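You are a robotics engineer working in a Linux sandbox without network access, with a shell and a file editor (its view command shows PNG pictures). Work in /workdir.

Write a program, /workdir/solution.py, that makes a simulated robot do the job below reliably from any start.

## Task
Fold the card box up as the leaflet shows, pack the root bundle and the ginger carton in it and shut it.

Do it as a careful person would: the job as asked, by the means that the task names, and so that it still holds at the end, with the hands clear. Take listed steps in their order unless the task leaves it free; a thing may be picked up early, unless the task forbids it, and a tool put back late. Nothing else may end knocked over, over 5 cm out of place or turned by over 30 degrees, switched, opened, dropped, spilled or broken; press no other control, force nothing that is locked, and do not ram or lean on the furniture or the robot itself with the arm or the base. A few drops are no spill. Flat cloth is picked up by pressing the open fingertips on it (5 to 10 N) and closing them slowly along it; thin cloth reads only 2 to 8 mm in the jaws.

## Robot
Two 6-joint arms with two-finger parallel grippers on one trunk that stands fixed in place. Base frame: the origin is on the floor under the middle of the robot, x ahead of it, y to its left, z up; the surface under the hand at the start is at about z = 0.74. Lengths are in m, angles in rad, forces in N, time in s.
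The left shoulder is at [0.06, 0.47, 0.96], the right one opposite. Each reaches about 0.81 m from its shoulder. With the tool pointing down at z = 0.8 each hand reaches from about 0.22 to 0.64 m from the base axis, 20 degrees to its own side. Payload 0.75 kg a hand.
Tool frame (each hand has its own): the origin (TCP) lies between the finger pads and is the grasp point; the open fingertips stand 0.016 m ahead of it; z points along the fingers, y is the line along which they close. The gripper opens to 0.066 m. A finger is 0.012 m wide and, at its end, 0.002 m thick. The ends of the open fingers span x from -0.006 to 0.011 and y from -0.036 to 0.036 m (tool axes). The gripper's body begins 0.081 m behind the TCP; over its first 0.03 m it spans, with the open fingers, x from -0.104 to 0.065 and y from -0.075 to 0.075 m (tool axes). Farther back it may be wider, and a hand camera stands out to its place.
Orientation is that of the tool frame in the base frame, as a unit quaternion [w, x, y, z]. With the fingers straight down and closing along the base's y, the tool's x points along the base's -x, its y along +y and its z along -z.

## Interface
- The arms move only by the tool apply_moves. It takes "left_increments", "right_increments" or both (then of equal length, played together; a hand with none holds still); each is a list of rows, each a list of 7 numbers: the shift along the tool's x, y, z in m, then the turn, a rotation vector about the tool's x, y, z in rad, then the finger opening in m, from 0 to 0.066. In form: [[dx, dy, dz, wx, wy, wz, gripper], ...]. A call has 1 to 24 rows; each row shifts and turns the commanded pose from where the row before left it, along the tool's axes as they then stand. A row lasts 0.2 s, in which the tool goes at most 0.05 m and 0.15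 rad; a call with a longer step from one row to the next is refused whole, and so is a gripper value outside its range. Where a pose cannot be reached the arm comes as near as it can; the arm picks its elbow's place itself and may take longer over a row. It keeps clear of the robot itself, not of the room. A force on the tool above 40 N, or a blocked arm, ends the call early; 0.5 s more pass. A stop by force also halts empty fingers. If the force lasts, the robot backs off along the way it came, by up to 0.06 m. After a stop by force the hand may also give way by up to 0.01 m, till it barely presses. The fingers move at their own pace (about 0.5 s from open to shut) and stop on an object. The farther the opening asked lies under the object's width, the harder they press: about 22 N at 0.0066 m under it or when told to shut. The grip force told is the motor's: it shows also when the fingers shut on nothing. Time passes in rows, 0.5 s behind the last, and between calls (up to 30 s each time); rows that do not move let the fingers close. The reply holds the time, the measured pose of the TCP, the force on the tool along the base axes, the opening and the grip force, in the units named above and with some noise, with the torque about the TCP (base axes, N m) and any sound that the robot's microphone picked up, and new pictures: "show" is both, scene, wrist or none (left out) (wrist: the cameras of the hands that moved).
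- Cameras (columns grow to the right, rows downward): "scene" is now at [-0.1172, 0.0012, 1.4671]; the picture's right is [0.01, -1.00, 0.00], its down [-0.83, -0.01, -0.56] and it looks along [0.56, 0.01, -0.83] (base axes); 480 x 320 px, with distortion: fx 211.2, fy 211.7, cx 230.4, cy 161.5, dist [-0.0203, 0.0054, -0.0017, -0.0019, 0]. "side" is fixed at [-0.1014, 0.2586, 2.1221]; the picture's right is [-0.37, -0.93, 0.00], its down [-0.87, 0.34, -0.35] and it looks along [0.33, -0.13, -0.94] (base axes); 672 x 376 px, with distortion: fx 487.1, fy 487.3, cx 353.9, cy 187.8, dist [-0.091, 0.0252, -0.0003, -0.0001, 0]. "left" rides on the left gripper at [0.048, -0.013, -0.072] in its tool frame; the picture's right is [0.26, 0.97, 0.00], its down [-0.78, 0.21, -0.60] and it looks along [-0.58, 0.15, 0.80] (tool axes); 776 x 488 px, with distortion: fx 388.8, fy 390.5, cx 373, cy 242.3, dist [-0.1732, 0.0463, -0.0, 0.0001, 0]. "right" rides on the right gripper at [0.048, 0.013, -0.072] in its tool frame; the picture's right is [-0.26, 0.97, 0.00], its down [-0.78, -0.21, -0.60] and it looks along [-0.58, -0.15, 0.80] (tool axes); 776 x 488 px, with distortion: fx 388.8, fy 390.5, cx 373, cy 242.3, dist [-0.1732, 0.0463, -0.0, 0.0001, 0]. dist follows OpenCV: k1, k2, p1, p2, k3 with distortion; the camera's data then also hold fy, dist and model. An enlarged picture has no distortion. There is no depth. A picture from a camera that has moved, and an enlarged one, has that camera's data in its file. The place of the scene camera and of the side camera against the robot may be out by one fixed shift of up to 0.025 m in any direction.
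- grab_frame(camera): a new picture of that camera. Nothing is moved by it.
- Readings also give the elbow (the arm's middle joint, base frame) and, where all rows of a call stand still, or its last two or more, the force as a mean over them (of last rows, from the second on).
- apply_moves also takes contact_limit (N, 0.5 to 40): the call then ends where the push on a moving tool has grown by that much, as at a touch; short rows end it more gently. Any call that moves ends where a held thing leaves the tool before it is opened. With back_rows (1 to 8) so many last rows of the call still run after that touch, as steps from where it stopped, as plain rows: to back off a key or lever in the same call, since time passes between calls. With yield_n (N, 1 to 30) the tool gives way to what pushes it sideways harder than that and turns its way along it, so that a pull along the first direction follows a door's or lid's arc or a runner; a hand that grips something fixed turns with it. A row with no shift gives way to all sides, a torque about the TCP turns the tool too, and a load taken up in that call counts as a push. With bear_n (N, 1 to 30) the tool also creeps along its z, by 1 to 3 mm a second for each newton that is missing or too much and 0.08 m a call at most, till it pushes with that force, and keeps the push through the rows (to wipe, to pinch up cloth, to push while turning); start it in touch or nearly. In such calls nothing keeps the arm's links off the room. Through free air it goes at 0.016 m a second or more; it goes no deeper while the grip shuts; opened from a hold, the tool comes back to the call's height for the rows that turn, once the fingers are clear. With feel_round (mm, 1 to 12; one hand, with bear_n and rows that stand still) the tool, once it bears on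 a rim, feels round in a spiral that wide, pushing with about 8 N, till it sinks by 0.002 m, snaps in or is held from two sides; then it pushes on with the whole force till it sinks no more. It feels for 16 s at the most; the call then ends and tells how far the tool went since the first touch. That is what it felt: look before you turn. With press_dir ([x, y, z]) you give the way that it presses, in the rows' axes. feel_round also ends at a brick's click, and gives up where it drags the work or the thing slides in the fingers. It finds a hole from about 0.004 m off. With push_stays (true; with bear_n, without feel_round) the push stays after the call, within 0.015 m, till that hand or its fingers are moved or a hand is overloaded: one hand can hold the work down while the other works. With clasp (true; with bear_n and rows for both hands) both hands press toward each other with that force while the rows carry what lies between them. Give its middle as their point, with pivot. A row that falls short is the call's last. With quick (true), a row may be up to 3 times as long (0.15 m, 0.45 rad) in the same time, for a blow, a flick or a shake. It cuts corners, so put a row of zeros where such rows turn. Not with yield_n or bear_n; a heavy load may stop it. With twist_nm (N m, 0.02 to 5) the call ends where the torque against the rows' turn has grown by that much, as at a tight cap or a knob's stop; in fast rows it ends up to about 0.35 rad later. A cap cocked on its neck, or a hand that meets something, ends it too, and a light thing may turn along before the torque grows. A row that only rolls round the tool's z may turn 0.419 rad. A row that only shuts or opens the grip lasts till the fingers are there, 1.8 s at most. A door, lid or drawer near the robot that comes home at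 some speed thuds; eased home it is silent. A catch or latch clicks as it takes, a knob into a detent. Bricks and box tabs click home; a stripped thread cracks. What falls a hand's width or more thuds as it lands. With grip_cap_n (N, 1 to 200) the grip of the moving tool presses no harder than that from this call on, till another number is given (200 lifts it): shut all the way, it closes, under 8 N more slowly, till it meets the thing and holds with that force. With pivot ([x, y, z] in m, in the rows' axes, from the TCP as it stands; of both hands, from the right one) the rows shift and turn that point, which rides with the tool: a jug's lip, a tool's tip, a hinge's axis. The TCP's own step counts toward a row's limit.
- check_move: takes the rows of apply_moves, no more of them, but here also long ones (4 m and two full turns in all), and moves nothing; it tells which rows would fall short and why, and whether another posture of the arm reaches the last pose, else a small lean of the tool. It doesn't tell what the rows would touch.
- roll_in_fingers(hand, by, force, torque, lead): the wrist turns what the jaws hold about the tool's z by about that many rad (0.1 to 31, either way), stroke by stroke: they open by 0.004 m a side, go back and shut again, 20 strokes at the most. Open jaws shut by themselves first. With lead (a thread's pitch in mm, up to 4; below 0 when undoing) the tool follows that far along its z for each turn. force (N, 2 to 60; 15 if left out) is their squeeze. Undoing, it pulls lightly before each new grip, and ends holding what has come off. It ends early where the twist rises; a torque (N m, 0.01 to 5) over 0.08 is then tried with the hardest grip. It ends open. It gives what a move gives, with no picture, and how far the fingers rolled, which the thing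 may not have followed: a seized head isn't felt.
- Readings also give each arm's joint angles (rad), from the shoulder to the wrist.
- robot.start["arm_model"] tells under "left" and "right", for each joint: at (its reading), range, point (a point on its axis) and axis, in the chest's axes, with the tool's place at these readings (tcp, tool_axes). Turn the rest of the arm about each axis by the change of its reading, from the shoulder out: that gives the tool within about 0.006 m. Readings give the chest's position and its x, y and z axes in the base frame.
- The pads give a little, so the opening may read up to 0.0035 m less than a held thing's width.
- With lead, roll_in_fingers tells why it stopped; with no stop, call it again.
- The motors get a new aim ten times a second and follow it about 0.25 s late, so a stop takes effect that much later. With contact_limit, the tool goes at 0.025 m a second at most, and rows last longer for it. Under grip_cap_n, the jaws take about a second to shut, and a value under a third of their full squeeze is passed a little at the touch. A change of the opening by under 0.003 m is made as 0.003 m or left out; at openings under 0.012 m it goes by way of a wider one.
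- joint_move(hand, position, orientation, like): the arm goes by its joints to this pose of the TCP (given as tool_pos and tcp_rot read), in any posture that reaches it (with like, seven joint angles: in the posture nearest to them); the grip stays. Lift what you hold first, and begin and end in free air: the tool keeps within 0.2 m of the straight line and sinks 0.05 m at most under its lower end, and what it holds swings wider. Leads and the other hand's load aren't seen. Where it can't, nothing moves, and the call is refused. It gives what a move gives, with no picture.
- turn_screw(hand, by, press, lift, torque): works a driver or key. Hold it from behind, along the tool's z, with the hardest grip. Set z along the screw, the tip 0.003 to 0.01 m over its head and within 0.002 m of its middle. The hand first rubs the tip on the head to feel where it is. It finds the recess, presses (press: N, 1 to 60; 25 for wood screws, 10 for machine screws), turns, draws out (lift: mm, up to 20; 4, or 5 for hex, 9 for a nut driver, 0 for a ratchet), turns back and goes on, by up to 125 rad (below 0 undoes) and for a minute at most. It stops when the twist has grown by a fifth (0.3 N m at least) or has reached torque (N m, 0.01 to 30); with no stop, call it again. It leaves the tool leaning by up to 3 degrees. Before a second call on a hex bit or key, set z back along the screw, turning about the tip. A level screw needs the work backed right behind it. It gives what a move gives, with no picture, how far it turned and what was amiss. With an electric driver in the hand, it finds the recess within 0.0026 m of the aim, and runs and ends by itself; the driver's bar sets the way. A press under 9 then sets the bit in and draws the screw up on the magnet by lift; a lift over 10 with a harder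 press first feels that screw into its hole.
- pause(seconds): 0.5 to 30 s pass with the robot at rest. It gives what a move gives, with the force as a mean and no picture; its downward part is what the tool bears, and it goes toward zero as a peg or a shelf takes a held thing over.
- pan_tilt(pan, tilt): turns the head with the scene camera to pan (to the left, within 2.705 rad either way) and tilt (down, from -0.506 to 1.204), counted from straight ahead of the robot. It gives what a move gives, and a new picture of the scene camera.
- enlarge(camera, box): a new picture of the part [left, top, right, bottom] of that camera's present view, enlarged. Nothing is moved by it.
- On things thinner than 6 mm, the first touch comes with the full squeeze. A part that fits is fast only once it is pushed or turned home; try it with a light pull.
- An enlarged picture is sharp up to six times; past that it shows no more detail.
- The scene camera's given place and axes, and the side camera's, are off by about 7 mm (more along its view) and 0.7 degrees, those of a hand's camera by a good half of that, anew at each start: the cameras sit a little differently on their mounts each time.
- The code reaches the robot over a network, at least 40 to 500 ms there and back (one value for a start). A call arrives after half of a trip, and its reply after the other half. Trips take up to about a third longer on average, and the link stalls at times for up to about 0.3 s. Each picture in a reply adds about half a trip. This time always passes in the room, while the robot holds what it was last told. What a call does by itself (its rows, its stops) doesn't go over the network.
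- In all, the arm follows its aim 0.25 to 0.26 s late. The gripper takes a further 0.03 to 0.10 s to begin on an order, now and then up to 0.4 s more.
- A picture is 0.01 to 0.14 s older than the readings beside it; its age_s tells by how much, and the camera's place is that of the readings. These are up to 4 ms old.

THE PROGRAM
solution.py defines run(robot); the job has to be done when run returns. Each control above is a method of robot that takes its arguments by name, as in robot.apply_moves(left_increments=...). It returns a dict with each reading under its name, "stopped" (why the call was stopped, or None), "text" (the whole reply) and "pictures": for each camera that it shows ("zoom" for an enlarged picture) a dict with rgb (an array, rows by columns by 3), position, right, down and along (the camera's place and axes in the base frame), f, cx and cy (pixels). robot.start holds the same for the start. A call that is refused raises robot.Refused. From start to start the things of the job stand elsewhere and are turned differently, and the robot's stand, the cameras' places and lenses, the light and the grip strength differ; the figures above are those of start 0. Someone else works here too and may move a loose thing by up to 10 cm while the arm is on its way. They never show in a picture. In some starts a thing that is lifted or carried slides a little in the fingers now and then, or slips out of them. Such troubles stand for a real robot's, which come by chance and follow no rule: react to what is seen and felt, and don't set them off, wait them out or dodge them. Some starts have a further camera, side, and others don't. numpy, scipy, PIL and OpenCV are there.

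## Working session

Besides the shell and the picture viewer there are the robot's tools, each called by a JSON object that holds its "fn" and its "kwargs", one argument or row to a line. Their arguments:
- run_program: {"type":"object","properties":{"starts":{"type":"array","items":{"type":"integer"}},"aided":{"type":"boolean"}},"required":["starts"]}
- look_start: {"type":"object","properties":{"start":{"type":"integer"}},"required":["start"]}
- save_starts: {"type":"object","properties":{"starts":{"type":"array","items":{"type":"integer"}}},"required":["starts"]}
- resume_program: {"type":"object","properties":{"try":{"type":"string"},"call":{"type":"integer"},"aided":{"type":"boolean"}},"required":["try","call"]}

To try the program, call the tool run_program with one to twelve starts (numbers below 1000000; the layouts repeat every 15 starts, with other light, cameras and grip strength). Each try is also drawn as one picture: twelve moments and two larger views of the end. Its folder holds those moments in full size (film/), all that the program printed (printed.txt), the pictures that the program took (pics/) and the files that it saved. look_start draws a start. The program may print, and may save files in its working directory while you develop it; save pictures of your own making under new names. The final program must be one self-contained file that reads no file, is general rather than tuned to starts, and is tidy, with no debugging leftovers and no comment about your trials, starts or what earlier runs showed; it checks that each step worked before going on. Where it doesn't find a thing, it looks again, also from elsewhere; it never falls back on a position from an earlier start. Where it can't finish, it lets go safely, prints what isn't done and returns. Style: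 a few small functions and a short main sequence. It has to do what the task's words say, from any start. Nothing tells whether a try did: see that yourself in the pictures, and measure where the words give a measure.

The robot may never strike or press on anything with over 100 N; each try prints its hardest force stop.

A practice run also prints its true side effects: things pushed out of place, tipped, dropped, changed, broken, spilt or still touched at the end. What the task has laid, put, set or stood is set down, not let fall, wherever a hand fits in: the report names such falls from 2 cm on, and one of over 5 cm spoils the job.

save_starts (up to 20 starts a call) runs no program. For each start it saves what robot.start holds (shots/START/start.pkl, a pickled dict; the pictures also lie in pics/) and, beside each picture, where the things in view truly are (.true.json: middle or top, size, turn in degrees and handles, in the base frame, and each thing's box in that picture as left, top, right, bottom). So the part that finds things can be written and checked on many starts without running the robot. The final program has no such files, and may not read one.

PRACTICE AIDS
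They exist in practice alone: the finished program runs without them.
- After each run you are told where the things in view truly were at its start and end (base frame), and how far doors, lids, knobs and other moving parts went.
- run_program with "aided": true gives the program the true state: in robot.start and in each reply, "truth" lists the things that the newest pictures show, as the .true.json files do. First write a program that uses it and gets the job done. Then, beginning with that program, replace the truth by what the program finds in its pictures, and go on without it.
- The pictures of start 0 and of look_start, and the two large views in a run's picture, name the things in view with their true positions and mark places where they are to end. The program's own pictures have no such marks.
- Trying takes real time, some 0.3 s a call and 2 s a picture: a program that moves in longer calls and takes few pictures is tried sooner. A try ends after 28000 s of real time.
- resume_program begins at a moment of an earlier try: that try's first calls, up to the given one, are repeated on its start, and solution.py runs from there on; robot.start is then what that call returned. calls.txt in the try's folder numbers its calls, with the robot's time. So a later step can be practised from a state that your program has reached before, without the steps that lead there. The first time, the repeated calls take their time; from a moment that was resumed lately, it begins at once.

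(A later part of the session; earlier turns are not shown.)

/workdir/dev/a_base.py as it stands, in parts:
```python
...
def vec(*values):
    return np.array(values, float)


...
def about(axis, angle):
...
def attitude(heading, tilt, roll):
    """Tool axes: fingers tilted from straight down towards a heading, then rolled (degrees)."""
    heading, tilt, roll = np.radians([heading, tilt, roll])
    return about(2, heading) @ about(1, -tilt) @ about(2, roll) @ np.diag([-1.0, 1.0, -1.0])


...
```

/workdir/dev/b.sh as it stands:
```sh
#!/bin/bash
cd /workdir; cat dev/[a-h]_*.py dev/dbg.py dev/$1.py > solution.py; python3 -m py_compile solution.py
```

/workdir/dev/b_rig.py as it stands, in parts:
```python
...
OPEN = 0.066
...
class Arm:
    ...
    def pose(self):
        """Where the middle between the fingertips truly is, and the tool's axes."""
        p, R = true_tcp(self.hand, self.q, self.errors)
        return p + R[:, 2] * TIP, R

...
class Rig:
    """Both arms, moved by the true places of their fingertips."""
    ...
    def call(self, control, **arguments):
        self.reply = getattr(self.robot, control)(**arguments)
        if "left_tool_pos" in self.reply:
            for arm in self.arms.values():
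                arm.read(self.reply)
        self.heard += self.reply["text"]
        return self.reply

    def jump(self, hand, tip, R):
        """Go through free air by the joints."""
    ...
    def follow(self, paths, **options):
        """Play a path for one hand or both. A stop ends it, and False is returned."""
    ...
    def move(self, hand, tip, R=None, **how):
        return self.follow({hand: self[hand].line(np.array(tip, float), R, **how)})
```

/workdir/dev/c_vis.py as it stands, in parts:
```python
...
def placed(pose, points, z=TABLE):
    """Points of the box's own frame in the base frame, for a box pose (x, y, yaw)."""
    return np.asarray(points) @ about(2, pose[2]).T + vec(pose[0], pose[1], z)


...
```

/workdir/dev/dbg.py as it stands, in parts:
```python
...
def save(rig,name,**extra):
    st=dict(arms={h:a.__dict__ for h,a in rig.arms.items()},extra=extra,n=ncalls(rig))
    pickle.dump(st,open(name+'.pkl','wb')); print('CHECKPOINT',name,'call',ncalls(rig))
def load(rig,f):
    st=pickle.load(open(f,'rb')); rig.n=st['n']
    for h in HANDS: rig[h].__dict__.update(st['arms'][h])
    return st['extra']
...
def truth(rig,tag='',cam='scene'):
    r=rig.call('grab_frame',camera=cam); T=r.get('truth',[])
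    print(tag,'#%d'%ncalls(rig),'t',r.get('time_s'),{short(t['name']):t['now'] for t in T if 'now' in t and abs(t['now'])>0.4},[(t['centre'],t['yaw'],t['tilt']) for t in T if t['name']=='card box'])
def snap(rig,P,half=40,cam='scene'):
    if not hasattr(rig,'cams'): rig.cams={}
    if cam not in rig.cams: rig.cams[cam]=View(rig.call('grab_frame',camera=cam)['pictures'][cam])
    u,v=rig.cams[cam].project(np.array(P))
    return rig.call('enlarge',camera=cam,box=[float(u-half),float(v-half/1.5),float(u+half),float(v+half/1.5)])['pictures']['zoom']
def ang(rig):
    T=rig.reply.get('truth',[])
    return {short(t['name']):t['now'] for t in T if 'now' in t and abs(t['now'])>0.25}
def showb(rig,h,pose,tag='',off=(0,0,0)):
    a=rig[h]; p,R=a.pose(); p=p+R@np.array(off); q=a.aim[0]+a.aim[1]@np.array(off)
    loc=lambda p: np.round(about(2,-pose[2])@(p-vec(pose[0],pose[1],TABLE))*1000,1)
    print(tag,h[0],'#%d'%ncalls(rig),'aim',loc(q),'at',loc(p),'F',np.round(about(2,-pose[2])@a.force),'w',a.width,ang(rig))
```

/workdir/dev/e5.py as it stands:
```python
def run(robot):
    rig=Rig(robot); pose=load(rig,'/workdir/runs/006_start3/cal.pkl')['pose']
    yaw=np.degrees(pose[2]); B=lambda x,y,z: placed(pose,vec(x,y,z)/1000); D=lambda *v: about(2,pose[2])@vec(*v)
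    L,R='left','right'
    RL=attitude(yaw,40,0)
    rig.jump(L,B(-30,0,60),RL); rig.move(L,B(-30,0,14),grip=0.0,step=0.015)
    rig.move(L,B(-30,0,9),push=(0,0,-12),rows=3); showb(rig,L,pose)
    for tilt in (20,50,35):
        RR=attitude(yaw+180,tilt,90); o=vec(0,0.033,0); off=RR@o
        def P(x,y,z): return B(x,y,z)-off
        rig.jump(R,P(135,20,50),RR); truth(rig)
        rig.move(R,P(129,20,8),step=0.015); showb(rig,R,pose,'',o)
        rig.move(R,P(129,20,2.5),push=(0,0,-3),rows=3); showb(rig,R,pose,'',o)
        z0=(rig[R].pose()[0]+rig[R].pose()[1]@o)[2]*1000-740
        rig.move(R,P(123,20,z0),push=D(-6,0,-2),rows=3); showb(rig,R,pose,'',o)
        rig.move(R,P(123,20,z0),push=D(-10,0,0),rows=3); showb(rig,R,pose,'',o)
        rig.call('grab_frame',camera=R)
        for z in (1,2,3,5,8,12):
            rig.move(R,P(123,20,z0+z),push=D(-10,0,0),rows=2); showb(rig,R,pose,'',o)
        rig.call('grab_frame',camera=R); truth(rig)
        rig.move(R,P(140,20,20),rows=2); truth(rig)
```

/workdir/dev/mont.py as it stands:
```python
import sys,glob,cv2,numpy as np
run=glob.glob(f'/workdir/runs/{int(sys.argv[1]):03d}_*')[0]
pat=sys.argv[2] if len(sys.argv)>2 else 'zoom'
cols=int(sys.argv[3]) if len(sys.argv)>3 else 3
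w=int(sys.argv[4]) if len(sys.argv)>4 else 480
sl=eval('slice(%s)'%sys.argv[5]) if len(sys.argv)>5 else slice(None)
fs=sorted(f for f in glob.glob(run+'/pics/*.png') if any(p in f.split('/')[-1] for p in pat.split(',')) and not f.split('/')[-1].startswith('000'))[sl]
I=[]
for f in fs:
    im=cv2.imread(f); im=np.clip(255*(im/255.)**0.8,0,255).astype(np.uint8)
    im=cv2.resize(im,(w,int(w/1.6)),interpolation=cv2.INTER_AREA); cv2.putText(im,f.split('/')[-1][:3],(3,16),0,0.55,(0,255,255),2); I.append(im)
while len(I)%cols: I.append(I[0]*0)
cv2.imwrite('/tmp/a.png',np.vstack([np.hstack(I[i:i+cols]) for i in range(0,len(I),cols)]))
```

{"fn": "resume_program", "kwargs": {
  "try": "006_start3",
  "call": 37,
  "aided": true
}}

```text
start 3: the program crashed; ended at 74 s after 5 calls; force stops 0; side effects: order box is still touched; picture: runs/009_start3/film.png
truly, at the start (base frame, m): card box middle [0.312, -0.005, 0.741], turned -72.0 degrees; root bundle middle [0.394, 0.244, 0.751], turned -130.0 degrees; card box inside top [0.313, -0.005, 0.743], turned -72.0 degrees; ginger carton middle [0.518, -0.225, 0.75], turned 176.0 degrees; card box right side middle [0.342, -0.101, 0.741], turned to -0.0 degrees (shut 90.0, open 0.0); card box right back ear middle [0.438, -0.07, 0.741], turned to 0.0 degrees (shut 90.0, open 0.0); card box right front ear middle [0.245, -0.132, 0.741], turned to -0.0 degrees (shut 90.0, open 0.0); card box left back ear middle [0.376, 0.121, 0.741], turned to 0.0 degrees (shut 90.0, open 0.0); card box left side middle [0.281, 0.09, 0.741], turned to -0.0 degrees (shut 90.0, open 0.0); card box back wall middle [0.407, 0.025, 0.741], turned to -0.0 degrees (shut 90.0, open 0.0); card box left lid wing middle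 [0.474, 0.142, 0.741], turned to 0.0 degrees (shut 90.0, open 0.0); card box right lid wing middle [0.529, -0.03, 0.741], turned to 0.0 degrees (shut 90.0, open 0.0); card box front wall middle [0.216, -0.036, 0.741], turned to -0.0 degrees (shut 90.0, open 0.0); card box left front ear middle [0.183, 0.059, 0.741], turned to -0.0 degrees (shut 90.0, open 0.0); card box wall top middle [0.19, -0.045, 0.741], turned to -0.0 degrees (shut 90.0, open 0.0); card box lid middle [0.498, 0.055, 0.741], turned to 0.0 degrees (shut 90.0, open 0.0)
truly, at the end (base frame, m): card box middle [0.312, -0.007, 0.741], turned -72.0 degrees; root bundle middle [0.394, 0.244, 0.751], turned -130.0 degrees; card box inside top [0.314, -0.006, 0.743], turned -72.0 degrees; ginger carton middle [0.518, -0.225, 0.75], turned 176.0 degrees; card box left side middle [0.282, 0.089, 0.741], turned to 0.0 degrees (shut 90.0, open 0.0); card box right side middle [0.343, -0.103, 0.741], turned to 0.0 degrees (shut 90.0, open 0.0); card box front wall middle [0.216, -0.038, 0.741], turned to 0.0 degrees (shut 90.0, open 0.0); card box back wall middle [0.408, 0.024, 0.741], turned to 0.0 degrees (shut 90.0, open 0.0); card box right back ear middle [0.439, -0.072, 0.741], turned to 0.0 degrees (shut 90.0, open 0.0); card box left back ear middle [0.377, 0.12, 0.741], turned to 0.0 degrees (shut 90.0, open 0.0); card box left front ear middle [0.184, 0.058, 0.742], turned to 0.0 degrees (shut 90.0, open 0.0); card box wall top middle [0.19, -0.046, 0.742], turned to -0.0 degrees (shut 90.0, open 0.0); card box right front ear middle [0.246, -0.134, 0.742], turned to -0.0 degrees (shut 90.0, open 0.0); card box inner wall middle [0.165, -0.054, 0.742], turned to -0.0 degrees (shut 90.0, open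 0.0); card box right lid wing middle [0.53, -0.032, 0.742], turned to -0.0 degrees (shut 90.0, open 0.0); card box lid middle [0.499, 0.053, 0.742], turned to -0.0 degrees (shut 90.0, open 0.0)
truly, parts that move: card box right side turns from 90 (shut) to 0 (open) degrees: -0 at the start, -0 to -0 on the way, 0 at the end; card box right back ear turns from 90 (shut) to 0 (open) degrees: 0 at the start, 0 to 0 on the way, 0 at the end; card box right front ear turns from 90 (shut) to 0 (open) degrees: -0 at the start, -0 to -0 on the way, -0 at the end; card box left back ear turns from 90 (shut) to 0 (open) degrees: 0 at the start, 0 to 0 on the way, 0 at the end; card box left side turns from 90 (shut) to 0 (open) degrees: -0 at the start, -0 to -0 on the way, 0 at the end; card box back wall turns from 90 (shut) to 0 (open) degrees: -0 at the start, -0 to -0 on the way, 0 at the end; card box left lid wing turns from 90 (shut) to 0 (open) degrees: 0 at the start, 0 to 0 on the way, 0 at the end; card box right lid wing turns from 90 (shut) to 0 (open) degrees: 0 at the start, 0 to 0 on the way, -0 at the end
 l #40 aim [-30.   0.   9.] at [-30.3  -0.2   8.7] F [-13.  -6.  24.] w 0.0 {}
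 #42 t None {} [([0.312, -0.007, 0.741], -72.0, 0)]
Traceback (most recent call last):
  File "solution.py", line 573, in run
    rig.move(R,P(129,20,8),step=0.015); showb(rig,R,pose,'',o)
    ~~~~~~~~^^^^^^^^^^^^^^^^^^^^^^^^^^
  File "solution.py", line 258, in move
    return self.follow({hand: self[hand].line(np.array(tip, float), R, **how)})
           ~~~~~~~~~~~^^^^^^^^^^^^^^^^^^^^^^^^^^^^^^^^^^^^^^^^^^^^^^^^^^^^^^^^^
  File "solution.py", line 241, in follow
    poses = {hand: self[hand].commands(path) for hand, path in paths.items()}
                   ~~~~~~~~~~~~~~~~~~~^^^^^^
  File "solution.py", line 169, in commands
    raise Failed("the %s hand cannot reach %s" % (self.hand, np.round(tip, 3)))
<run_path>.Failed: the right hand cannot reach [ 0.362 -0.092  0.759]
```

```bash
cd /workdir; cat > dev/p.sh <<'E'
#!/bin/bash
cat $(ls -d /workdir/runs/* | tail -1)/printed.txt
E
chmod +x dev/p.sh; dev/p.sh | head -30
```

```text
 l #40 aim [-30.   0.   9.] at [-30.3  -0.2   8.7] F [-13.  -6.  24.] w 0.0 {}
 #42 t None {} [([0.312, -0.007, 0.741], -72.0, 0)]
Traceback (most recent call last):
  File "solution.py", line 573, in run
    rig.move(R,P(129,20,8),step=0.015); showb(rig,R,pose,'',o)
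    ~~~~~~~~^^^^^^^^^^^^^^^^^^^^^^^^^^
  File "solution.py", line 258, in move
    return self.follow({hand: self[hand].line(np.array(tip, float), R, **how)})
           ~~~~~~~~~~~^^^^^^^^^^^^^^^^^^^^^^^^^^^^^^^^^^^^^^^^^^^^^^^^^^^^^^^^^
  File "solution.py", line 241, in follow
    poses = {hand: self[hand].commands(path) for hand, path in paths.items()}
                   ~~~~~~~~~~~~~~~~~~~^^^^^^
  File "solution.py", line 169, in commands
    raise Failed("the %s hand cannot reach %s" % (self.hand, np.round(tip, 3)))
<run_path>.Failed: the right hand cannot reach [ 0.362 -0.092  0.759]
```

```bash
cd /workdir; sed -i 's/RR=attitude(yaw+180,tilt,90); o=vec(0,0.033,0)/RR=attitude(yaw+180,tilt,-90); o=vec(0,-0.033,0)/' dev/e5.py; dev/b.sh e5
```

```text
(no output)
```

{"fn": "resume_program", "kwargs": {
  "try": "006_start3",
  "call": 37,
  "aided": true
}}

```text
start 3: the program ran to its end; ended at 125 s after 54 calls; force stops 0; side effects: order box is still touched; picture: runs/010_start3/film.png
truly, at the start (base frame, m): card box middle [0.312, -0.005, 0.741], turned -72.0 degrees; root bundle middle [0.394, 0.244, 0.751], turned -130.0 degrees; card box inside top [0.313, -0.005, 0.743], turned -72.0 degrees; ginger carton middle [0.518, -0.225, 0.75], turned 176.0 degrees; card box right side middle [0.342, -0.101, 0.741], turned to -0.0 degrees (shut 90.0, open 0.0); card box right back ear middle [0.438, -0.07, 0.741], turned to 0.0 degrees (shut 90.0, open 0.0); card box right front ear middle [0.245, -0.132, 0.741], turned to -0.0 degrees (shut 90.0, open 0.0); card box left back ear middle [0.376, 0.121, 0.741], turned to 0.0 degrees (shut 90.0, open 0.0); card box left side middle [0.281, 0.09, 0.741], turned to -0.0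 degrees (shut 90.0, open 0.0); card box back wall middle [0.407, 0.025, 0.741], turned to -0.0 degrees (shut 90.0, open 0.0); card box left lid wing middle [0.474, 0.142, 0.741], turned to 0.0 degrees (shut 90.0, open 0.0); card box right lid wing middle [0.529, -0.03, 0.741], turned to 0.0 degrees (shut 90.0, open 0.0); card box front wall middle [0.216, -0.036, 0.741], turned to -0.0 degrees (shut 90.0, open 0.0); card box left front ear middle [0.183, 0.059, 0.741], turned to -0.0 degrees (shut 90.0, open 0.0); card box wall top middle [0.19, -0.045, 0.741], turned to -0.0 degrees (shut 90.0, open 0.0); card box lid middle [0.498, 0.055, 0.741], turned to 0.0 degrees (shut 90.0, open 0.0)
truly, at the end (base frame, m): card box middle [0.314, -0.007, 0.741], turned -72.0 degrees; root bundle middle [0.394, 0.244, 0.751], turned -130.0 degrees; card box inside top [0.315, -0.006, 0.743], turned -72.0 degrees; ginger carton middle [0.518, -0.225, 0.75], turned 176.0 degrees; card box right side middle [0.345, -0.102, 0.741], turned to 0.0 degrees (shut 90.0, open 0.0); card box left side middle [0.282, 0.089, 0.742], turned to 0.1 degrees (shut 90.0, open 0.0); card box right back ear middle [0.44, -0.071, 0.742], turned to 0.0 degrees (shut 90.0, open 0.0); card box front wall middle [0.218, -0.038, 0.742], turned to 0.0 degrees (shut 90.0, open 0.0); card box back wall middle [0.409, 0.025, 0.741], turned to 0.1 degrees (shut 90.0, open 0.0); card box left back ear middle [0.377, 0.12, 0.742], turned to 0.1 degrees (shut 90.0, open 0.0); card box left front ear middle [0.185, 0.057, 0.742], turned to 0.0 degrees (shut 90.0, open 0.0); card box right front ear middle [0.248, -0.134, 0.742], turned to -0.0 degrees (shut 90.0, open 0.0); card box wall top middle [0.192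, -0.047, 0.742], turned to -0.0 degrees (shut 90.0, open 0.0); card box inner wall middle [0.166, -0.055, 0.742], turned to -0.0 degrees (shut 90.0, open 0.0); card box right lid wing middle [0.531, -0.03, 0.742], turned to -0.0 degrees (shut 90.0, open 0.0); card box lid middle [0.5, 0.055, 0.742], turned to -0.1 degrees (shut 90.0, open 0.0)
truly, parts that move: card box right side turns from 90 (shut) to 0 (open) degrees: -0 at the start, -0 to 11.2 on the way, 0 at the end; card box right back ear turns from 90 (shut) to 0 (open) degrees: 0 at the start, 0 to 0 on the way, 0 at the end; card box right front ear turns from 90 (shut) to 0 (open) degrees: -0 at the start, -0 to -0 on the way, -0 at the end; card box left back ear turns from 90 (shut) to 0 (open) degrees: 0 at the start, 0 to 0.1 on the way, 0.1 at the end; card box left side turns from 90 (shut) to 0 (open) degrees: -0 at the start, -0 to 0.1 on the way, 0.1 at the end; card box back wall turns from 90 (shut) to 0 (open) degrees: -0 at the start, -0 to 0.1 on the way, 0.1 at the end; card box left lid wing turns from 90 (shut) to 0 (open) degrees: 0 at the start, 0 to 0 on the way, 0 at the end; card box right lid wing turns from 90 (shut) to 0 (open) degrees: 0 at the start, 0 to 0 on the way, -0 at the end
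at [125.3  21.    3.1] F [  8.  13. -10.] w 0.066 {'rs': 0.3}
 r #51 aim [123.   20.    7.6] at [125.4  21.    4.9] F [  5.  17. -12.] w 0.066 {'rs': 2.6}
 r #52 aim [123.   20.   10.6] at [125.2  20.9   8.6] F [  7.  11. -10.] w 0.066 {'rs': 7.2}
 r #53 aim [123.   20.   14.6] at [124.8  20.9  11.7] F [ 12.   2. -12.] w 0.066 {'rs': 10.7}
 #55 t None {'rs': 11.2} [([0.313, -0.007, 0.741], -72.0, 0)]
 #57 t None {} [([0.313, -0.007, 0.741], -72.0, 0)]
 #59 t None {} [([0.313, -0.007, 0.741], -72.0, 0)]
 r #60 aim [129.  20.   8.] at [129.5  20.8   9.3] F [  4. -10.   6.] w 0.066 {}
 r #61 aim [129.   20.    2.5] at [129.9  20.7   3.3] F [  6. -10.  11.] w 0.0655 {}
 r #62 aim [123.   20.    3.3] at [125.7  21.9   4. ] F [ 14. -12.  11.] w 0.066 {}
 r #63 aim [123.   20.    3.3] at [125.7  22.3   4.1] F [19. -8.  5.] w 0.066 {}
 r #65 aim [123.   20.    4.3] at [125.6  22.8   3.9] F [ 17. -11.   0.] w 0.066 {}
 r #66 aim [123.   20.    5.3] at [125.8  22.1   3.8] F [ 11.  15. -11.] w 0.066 {'rs': 0.3}
 r #67 aim [123.   20.    6.3] at [125.8  21.8   3.9] F [ 10.  15. -11.] w 0.066 {'rs': 0.3}
 r #68 aim [123.   20.    8.3] at [125.5  21.4   5.3] F [ 10.  15. -12.] w 0.066 {'rs': 1.8}
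 r #69 aim [123.   20.   11.3] at [125.1  21.4  10.1] F [ 10.  16. -13.] w 0.066 {'rs': 6.3}
 r #70 aim [123.   20.   15.3] at [124.5  21.2  13.3] F [  8.  16. -12.] w 0.066 {'rs': 10.1}
 #72 t None {'rs': 10.6} [([0.313, -0.007, 0.741], -72.0, 0)]
 #74 t None {} [([0.313, -0.007, 0.741], -72.0, 0)]
 #76 t None {} [([0.313, -0.007, 0.741], -72.0, 0)]
 r #77 aim [129.  20.   8.] at [128.8  18.3   8.4] F [  6. -13.   7.] w 0.066 {}
 r #78 aim [129.   20.    2.5] at [129.5  19.6   3. ] F [ 4. -8. 12.] w 0.0656 {}
 r #79 aim [123.  20.   3.] at [125.7  19.8   3.4] F [ 15. -18.  11.] w 0.066 {}
 r #80 aim [123.  20.   3.] at [125.5  20.    3.3] F [ 18. -12.   7.] w 0.066 {}
 r #82 aim [123.  20.   4.] at [125.3  20.3   3.4] F [18. -8.  2.] w 0.066 {}
 r #83 aim [123.  20.   5.] at [125.5  20.9   3.6] F [13.  4. -9.] w 0.066 {'rs': 0.4}
 r #84 aim [123.  20.   6.] at [125.5  21.    4.1] F [  8.  18. -10.] w 0.066 {'rs': 1.1}
 r #85 aim [123.  20.   8.] at [125.5  21.    5.4] F [  8.  15. -11.] w 0.066 {'rs': 2.5}
 r #86 aim [123.  20.  11.] at [125.6  20.9   7.5] F [  8.  16. -12.] w 0.066 {'rs': 5.1}
 r #87 aim [123.  20.  15.] at [109.8  12.3  15.9] F [ -1.   5. -10.] w 0.066 {}
 #89 t None {} [([0.314, -0.007, 0.741], -72.0, 0)]
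 #91 t None {} [([0.314, -0.007, 0.741], -72.0, 0)]
```

```bash
cd /workdir; dev/p.sh | head -20; python3 dev/mont.py 10 right 3 600
```

```text
 l #40 aim [-30.   0.   9.] at [-30.3  -0.2   8.7] F [-13.  -6.  24.] w 0.0 {}
 #42 t None {} [([0.312, -0.007, 0.741], -72.0, 0)]
 r #43 aim [129.  20.   8.] at [129.7  19.7   7. ] F [  8. -12.   6.] w 0.066 {}
 r #44 aim [129.   20.    2.5] at [129.3  20.    2.6] F [ 6. -8. 10.] w 0.066 {}
 r #45 aim [123.   20.    2.6] at [125.6  20.4   2.9] F [ 17. -18.   9.] w 0.066 {}
 r #46 aim [123.   20.    2.6] at [125.2  20.6   2.9] F [ 23. -17.   8.] w 0.0661 {}
 r #48 aim [123.   20.    3.6] at [125.2  21.    2.9] F [15. -2.  1.] w 0.0661 {}
 r #49 aim [123.   20.    4.6] at [125.3  21.    2.9] F [ 8. 12. -8.] w 0.0661 {}
 r #50 aim [123.   20.    5.6] at [125.3  21.    3.1] F [  8.  13. -10.] w 0.066 {'rs': 0.3}
 r #51 aim [123.   20.    7.6] at [125.4  21.    4.9] F [  5.  17. -12.] w 0.066 {'rs': 2.6}
 r #52 aim [123.   20.   10.6] at [125.2  20.9   8.6] F [  7.  11. -10.] w 0.066 {'rs': 7.2}
 r #53 aim [123.   20.   14.6] at [124.8  20.9  11.7] F [ 12.   2. -12.] w 0.066 {'rs': 10.7}
 #55 t None {'rs': 11.2} [([0.313, -0.007, 0.741], -72.0, 0)]
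 #57 t None {} [([0.313, -0.007, 0.741], -72.0, 0)]
 #59 t None {} [([0.313, -0.007, 0.741], -72.0, 0)]
 r #60 aim [129.  20.   8.] at [129.5  20.8   9.3] F [  4. -10.   6.] w 0.066 {}
 r #61 aim [129.   20.    2.5] at [129.9  20.7   3.3] F [  6. -10.  11.] w 0.0655 {}
 r #62 aim [123.   20.    3.3] at [125.7  21.9   4. ] F [ 14. -12.  11.] w 0.066 {}
 r #63 aim [123.   20.    3.3] at [125.7  22.3   4.1] F [19. -8.  5.] w 0.066 {}
 r #65 aim [123.   20.    4.3] at [125.6  22.8   3.9] F [ 17. -11.   0.] w 0.066 {}
```

```bash
cd /workdir; cat > dev/e5.py <<'E'
def run(robot):
    rig=Rig(robot); pose=load(rig,'/workdir/runs/006_start3/cal.pkl')['pose']
    yaw=np.degrees(pose[2]); B=lambda x,y,z: placed(pose,vec(x,y,z)/1000); D=lambda *v: about(2,pose[2])@vec(*v)
    L,R='left','right'
    RL=attitude(yaw,45,0)
    rig.jump(L,B(-30,0,60),RL); rig.move(L,B(-30,0,14),grip=0.0,step=0.015)
    rig.move(L,B(-30,0,9),push=(0,0,-12),rows=3); showb(rig,L,pose)
    RR=attitude(yaw+180,25,-90); o=vec(0,-0.033,0)
    def P(x,y,z): return B(x,y,z)-RR@o
    rig.jump(R,P(135,20,50),RR); truth(rig)
    rig.move(R,P(129,20,8),step=0.015)
    rig.move(R,P(129,20,2.5),push=(0,0,-3),rows=3)
    z0=(rig[R].pose()[0]+rig[R].pose()[1]@o)[2]*1000-740
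    rig.move(R,P(123,20,z0),push=D(-6,0,-2),rows=3); showb(rig,R,pose,'',o)
    rig.move(R,P(123,20,z0),push=D(-10,0,0),rows=2); showb(rig,R,pose,'',o)
    def arc(r,a): a=np.radians(a); return 77.5+r*np.cos(a),20,1.5+r*np.sin(a)
    for a0 in (0,15,30,45):
        path=[(P(*arc(46.5,a+1.5)),RR,OPEN,D(-10*np.cos(np.radians(a)),0,-10*np.sin(np.radians(a)))) for a in np.arange(a0+2.5,a0+15.1,2.5)]
        rig.follow({R:path}); showb(rig,R,pose,'',o)
    rig.move(R,P(*arc(60,60)),rows=2); showb(rig,R,pose,'rel',o)
    rig.call('pause',seconds=5); print(ang(rig))
    RR=attitude(yaw+180,45,-90); o=vec(0,0,0)
    rig.move(R,P(150,20,50),RR,grip=0.0)
    rig.move(R,P(135,20,10));showb(rig,R,pose,'',o)
    rig.move(R,P(115,20,8),step=0.005);showb(rig,R,pose,'',o)
    save(rig,'under',pose=pose)
    for a in (60,75,90,105,120,135,150):
        path=[(P(*arc(40,t)),RR,0,vec(0,0,0)) for t in np.linspace(max(a-75,15),a-5,8)]
        rig.follow({R:path}); showb(rig,R,pose,'fold',o)
        rig.follow({R:[(P(*arc(40,t)),RR,0,vec(0,0,0)) for t in np.linspace(a-5,max(a-75,15),6)]}); print('   released',ang(rig))
    rig.call('pause',seconds=10); print(ang(rig))
    rig.call('pause',seconds=30); print(ang(rig))
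    rig.call('pause',seconds=30); print(ang(rig))
    snap(rig,B(60,0,20),60)
E
dev/b.sh e5
```

```text
(no output)
```

{"fn": "resume_program", "kwargs": {
  "try": "006_start3",
  "call": 37,
  "aided": true
}}

```text
start 3: the program ran to its end; ended at 203 s after 37 calls; force stops 0; side effects: order box is still touched; picture: runs/011_start3/film.png
truly, at the start (base frame, m): card box middle [0.312, -0.005, 0.741], turned -72.0 degrees; root bundle middle [0.394, 0.244, 0.751], turned -130.0 degrees; card box inside top [0.313, -0.005, 0.743], turned -72.0 degrees; ginger carton middle [0.518, -0.225, 0.75], turned 176.0 degrees; card box right side middle [0.342, -0.101, 0.741], turned to -0.0 degrees (shut 90.0, open 0.0); card box right back ear middle [0.438, -0.07, 0.741], turned to 0.0 degrees (shut 90.0, open 0.0); card box right front ear middle [0.245, -0.132, 0.741], turned to -0.0 degrees (shut 90.0, open 0.0); card box left back ear middle [0.376, 0.121, 0.741], turned to 0.0 degrees (shut 90.0, open 0.0); card box left side middle [0.281, 0.09, 0.741], turned to -0.0 degrees (shut 90.0, open 0.0); card box back wall middle [0.407, 0.025, 0.741], turned to -0.0 degrees (shut 90.0, open 0.0); card box left lid wing middle [0.474, 0.142, 0.741], turned to 0.0 degrees (shut 90.0, open 0.0); card box right lid wing middle [0.529, -0.03, 0.741], turned to 0.0 degrees (shut 90.0, open 0.0); card box front wall middle [0.216, -0.036, 0.741], turned to -0.0 degrees (shut 90.0, open 0.0); card box left front ear middle [0.183, 0.059, 0.741], turned to -0.0 degrees (shut 90.0, open 0.0); card box wall top middle [0.19, -0.045, 0.741], turned to -0.0 degrees (shut 90.0, open 0.0); card box lid middle [0.498, 0.055, 0.741], turned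 to 0.0 degrees (shut 90.0, open 0.0)
truly, at the end (base frame, m): card box middle [0.313, -0.009, 0.741], turned -72.0 degrees; root bundle middle [0.394, 0.244, 0.751], turned -130.0 degrees; card box inside top [0.315, -0.008, 0.743], turned -72.0 degrees; ginger carton middle [0.518, -0.225, 0.75], turned 176.0 degrees; card box right side middle [0.344, -0.105, 0.742], turned to 0.0 degrees (shut 90.0, open 0.0); card box left side middle [0.282, 0.087, 0.742], turned to 0.1 degrees (shut 90.0, open 0.0); card box right back ear middle [0.44, -0.073, 0.742], turned to 0.0 degrees (shut 90.0, open 0.0); card box back wall middle [0.409, 0.022, 0.741], turned to 0.1 degrees (shut 90.0, open 0.0); card box front wall middle [0.217, -0.04, 0.742], turned to 0.0 degrees (shut 90.0, open 0.0); card box left back ear middle [0.378, 0.118, 0.742], turned to 0.1 degrees (shut 90.0, open 0.0); card box left front ear middle [0.185, 0.055, 0.742], turned to 0.0 degrees (shut 90.0, open 0.0); card box right front ear middle [0.247, -0.136, 0.742], turned to -0.0 degrees (shut 90.0, open 0.0); card box wall top middle [0.191, -0.048, 0.742], turned to -0.0 degrees (shut 90.0, open 0.0); card box inner wall middle [0.166, -0.057, 0.742], turned to -0.0 degrees (shut 90.0, open 0.0); card box right lid wing middle [0.531, -0.033, 0.742], turned to -0.0 degrees (shut 90.0, open 0.0); card box lid middle [0.5, 0.052, 0.742], turned to -0.0 degrees (shut 90.0, open 0.0)
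truly, parts that move: card box right side turns from 90 (shut) to 0 (open) degrees: -0 at the start, -0 to 6.3 on the way, 0 at the end; card box right back ear turns from 90 (shut) to 0 (open) degrees: 0 at the start, 0 to 0 on the way, 0 at the end; card box right front ear turns from 90 (shut) to 0 (open) degrees: -0 at the start, -0 to -0 on the way, -0 at the end; card box left back ear turns from 90 (shut) to 0 (open) degrees: 0 at the start, 0 to 0.1 on the way, 0.1 at the end; card box left side turns from 90 (shut) to 0 (open) degrees: -0 at the start, -0 to 0.1 on the way, 0.1 at the end; card box back wall turns from 90 (shut) to 0 (open) degrees: -0 at the start, -0 to 0.1 on the way, 0.1 at the end; card box left lid wing turns from 90 (shut) to 0 (open) degrees: 0 at the start, 0 to 0 on the way, 0 at the end; card box right lid wing turns from 90 (shut) to 0 (open) degrees: 0 at the start, 0 to 0 on the way, -0 at the end
 l #40 aim [-30.   0.   9.] at [-30.3   0.6   9.5] F [-12.  -2.  23.] w 0.0 {}
 #42 t None {} [([0.312, -0.007, 0.741], -72.0, 0)]
 r #45 aim [123.  20.   3.] at [125.6  20.2   3.1] F [ 16. -16.   8.] w 0.066 {}
 r #46 aim [123.  20.   3.] at [125.4  20.3   3.2] F [ 22. -19.   7.] w 0.0661 {}
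 r #47 aim [122.1  20.   14.7] at [125.4  19.4   8.3] F [ 13.  -0. -10.] w 0.066 {'rs': 6.3}
 r #48 aim [117.1  20.   25.8] at [107.2  12.   20.8] F [ 3. -3. -9.] w 0.066 {}
 r #49 aim [109.5  20.   35.2] at [101.9  11.6  27.4] F [ 2. -0. -8.] w 0.066 {}
 r #50 aim [99.7 20.  42.4] at [97.7 10.8 31.3] F [ 1. -4. -7.] w 0.066 {}
rel r #51 aim [107.5  20.   53.5] at [108.9  19.4  52.3] F [-8. 15. -8.] w 0.066 {}
{}
 r #54 aim [135.  20.  10.] at [135.3  20.2   8.9] F [  4. -12.   7.] w 0.0 {}
 r #55 aim [115.  20.   8.] at [116.1  20.    7.9] F [  5. -13.   8.] w 0.0 {}
CHECKPOINT under call 55
fold r #56 aim [100.4  20.   34.3] at [101.1  19.6  34.4] F [ 0.  3. -8.] w 0.0 {}
   released {}
fold r #58 aim [91.2 20.  39.1] at [91.5 19.6 37.3] F [ 1.  1. -7.] w 0.0 {}
   released {}
fold r #60 aim [81.  20.  41.3] at [81.7 20.2 40.1] F [ 4. -7. -2.] w 0.0 {}
   released {}
fold r #62 aim [70.6 20.  40.9] at [71.4 20.3 41. ] F [  6. -13.   7.] w 0.0 {}
   released {}
fold r #64 aim [60.6 20.  37.8] at [61.1 19.5 38.4] F [  7. -13.   5.] w 0.0 {}
   released {}
fold r #66 aim [51.8 20.  32.1] at [52.3 19.5 31.8] F [  7. -13.   6.] w 0.0 {}
   released {}
fold r #68 aim [44.7 20.  24.4] at [45.  20.3 23.6] F [  6. -12.   6.] w 0.0 {}
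   released {}
{}
{}
{}
```

```bash
cd /workdir; dev/p.sh | head -14
```

```text
 l #40 aim [-30.   0.   9.] at [-30.3   0.6   9.5] F [-12.  -2.  23.] w 0.0 {}
 #42 t None {} [([0.312, -0.007, 0.741], -72.0, 0)]
 r #45 aim [123.  20.   3.] at [125.6  20.2   3.1] F [ 16. -16.   8.] w 0.066 {}
 r #46 aim [123.  20.   3.] at [125.4  20.3   3.2] F [ 22. -19.   7.] w 0.0661 {}
 r #47 aim [122.1  20.   14.7] at [125.4  19.4   8.3] F [ 13.  -0. -10.] w 0.066 {'rs': 6.3}
 r #48 aim [117.1  20.   25.8] at [107.2  12.   20.8] F [ 3. -3. -9.] w 0.066 {}
 r #49 aim [109.5  20.   35.2] at [101.9  11.6  27.4] F [ 2. -0. -8.] w 0.066 {}
 r #50 aim [99.7 20.  42.4] at [97.7 10.8 31.3] F [ 1. -4. -7.] w 0.066 {}
rel r #51 aim [107.5  20.   53.5] at [108.9  19.4  52.3] F [-8. 15. -8.] w 0.066 {}
{}
 r #54 aim [135.  20.  10.] at [135.3  20.2   8.9] F [  4. -12.   7.] w 0.0 {}
 r #55 aim [115.  20.   8.] at [116.1  20.    7.9] F [  5. -13.   8.] w 0.0 {}
CHECKPOINT under call 55
fold r #56 aim [100.4  20.   34.3] at [101.1  19.6  34.4] F [ 0.  3. -8.] w 0.0 {}
```

View /tmp/a.png

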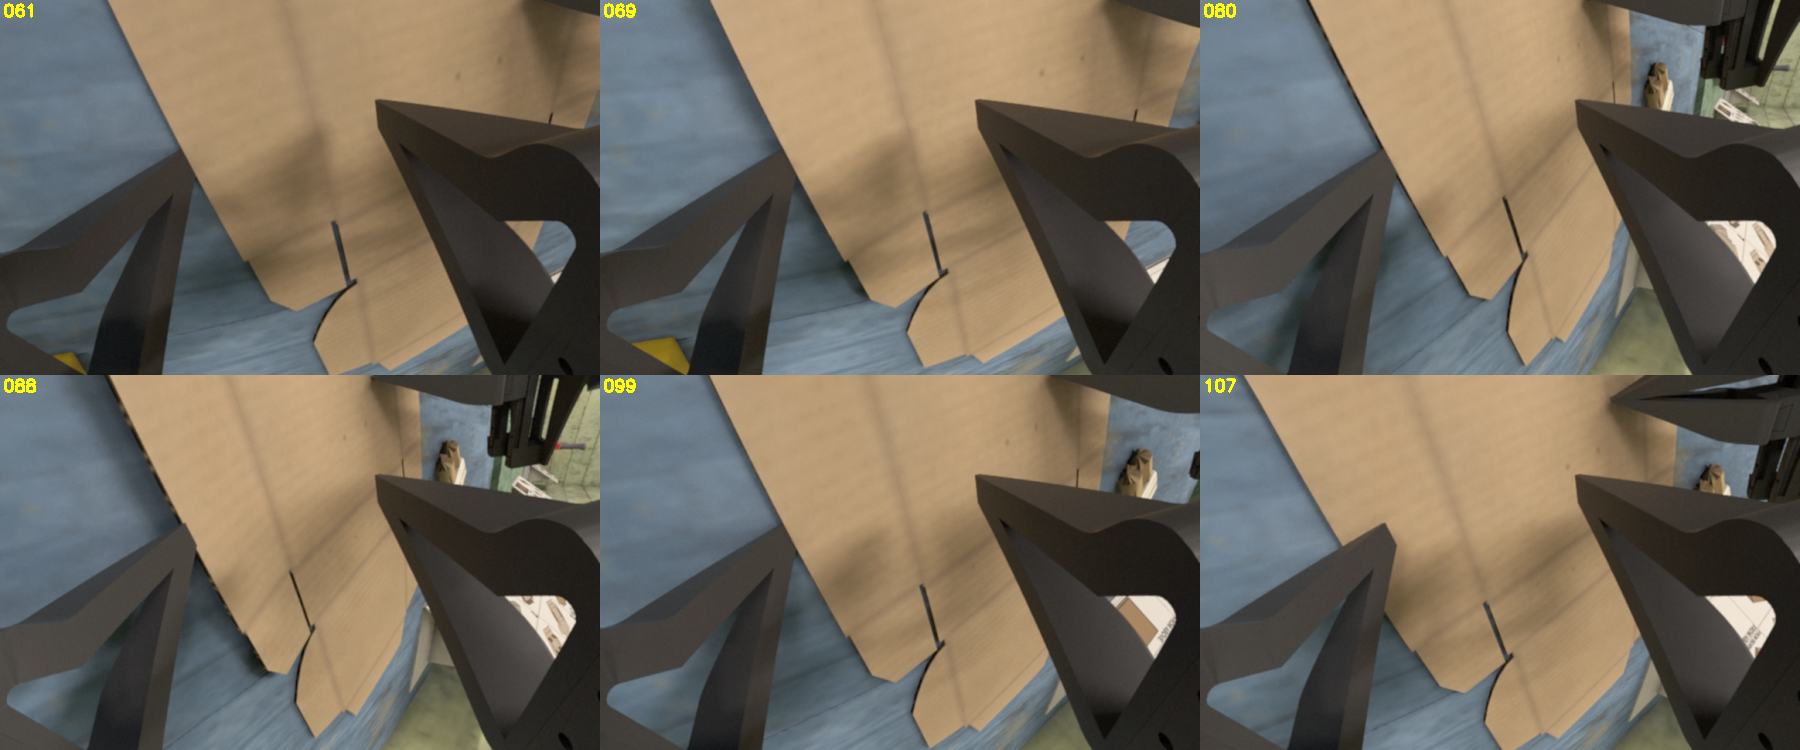

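```bash
cd /workdir; ls dev; wc -l dev/*.py; ls runs; nproc
```

```text
a_base.py
b.sh
b_rig.py
c_vis.py
dbg.py
e1.py
e2.py
e3.py
e4.py
e5.py
e6.py
geom.py
kfit.py
lib0.py
mask_left.png
mask_right.png
mk.sh
mont.py
off.py
p.sh
pnp.py
pnp14.pkl
poses.json
rect.py
t1.py
t2.py
t3.py
t4.py
vis0.py
  109 dev/a_base.py
  149 dev/b_rig.py
  265 dev/c_vis.py
   38 dev/dbg.py
   32 dev/e1.py
   18 dev/e2.py
   33 dev/e3.py
    8 dev/e4.py
   34 dev/e5.py
   17 dev/e6.py
   36 dev/geom.py
   35 dev/kfit.py
   98 dev/lib0.py
   13 dev/mont.py
   13 dev/off.py
   21 dev/pnp.py
   23 dev/rect.py
    9 dev/t1.py
   12 dev/t2.py
   36 dev/t3.py
   12 dev/t4.py
   60 dev/vis0.py
 1071 total
002_start14
003_start14
004_start13
005_start14
006_start3
007_start3
008_start3
009_start3
010_start3
011_start3
2
```

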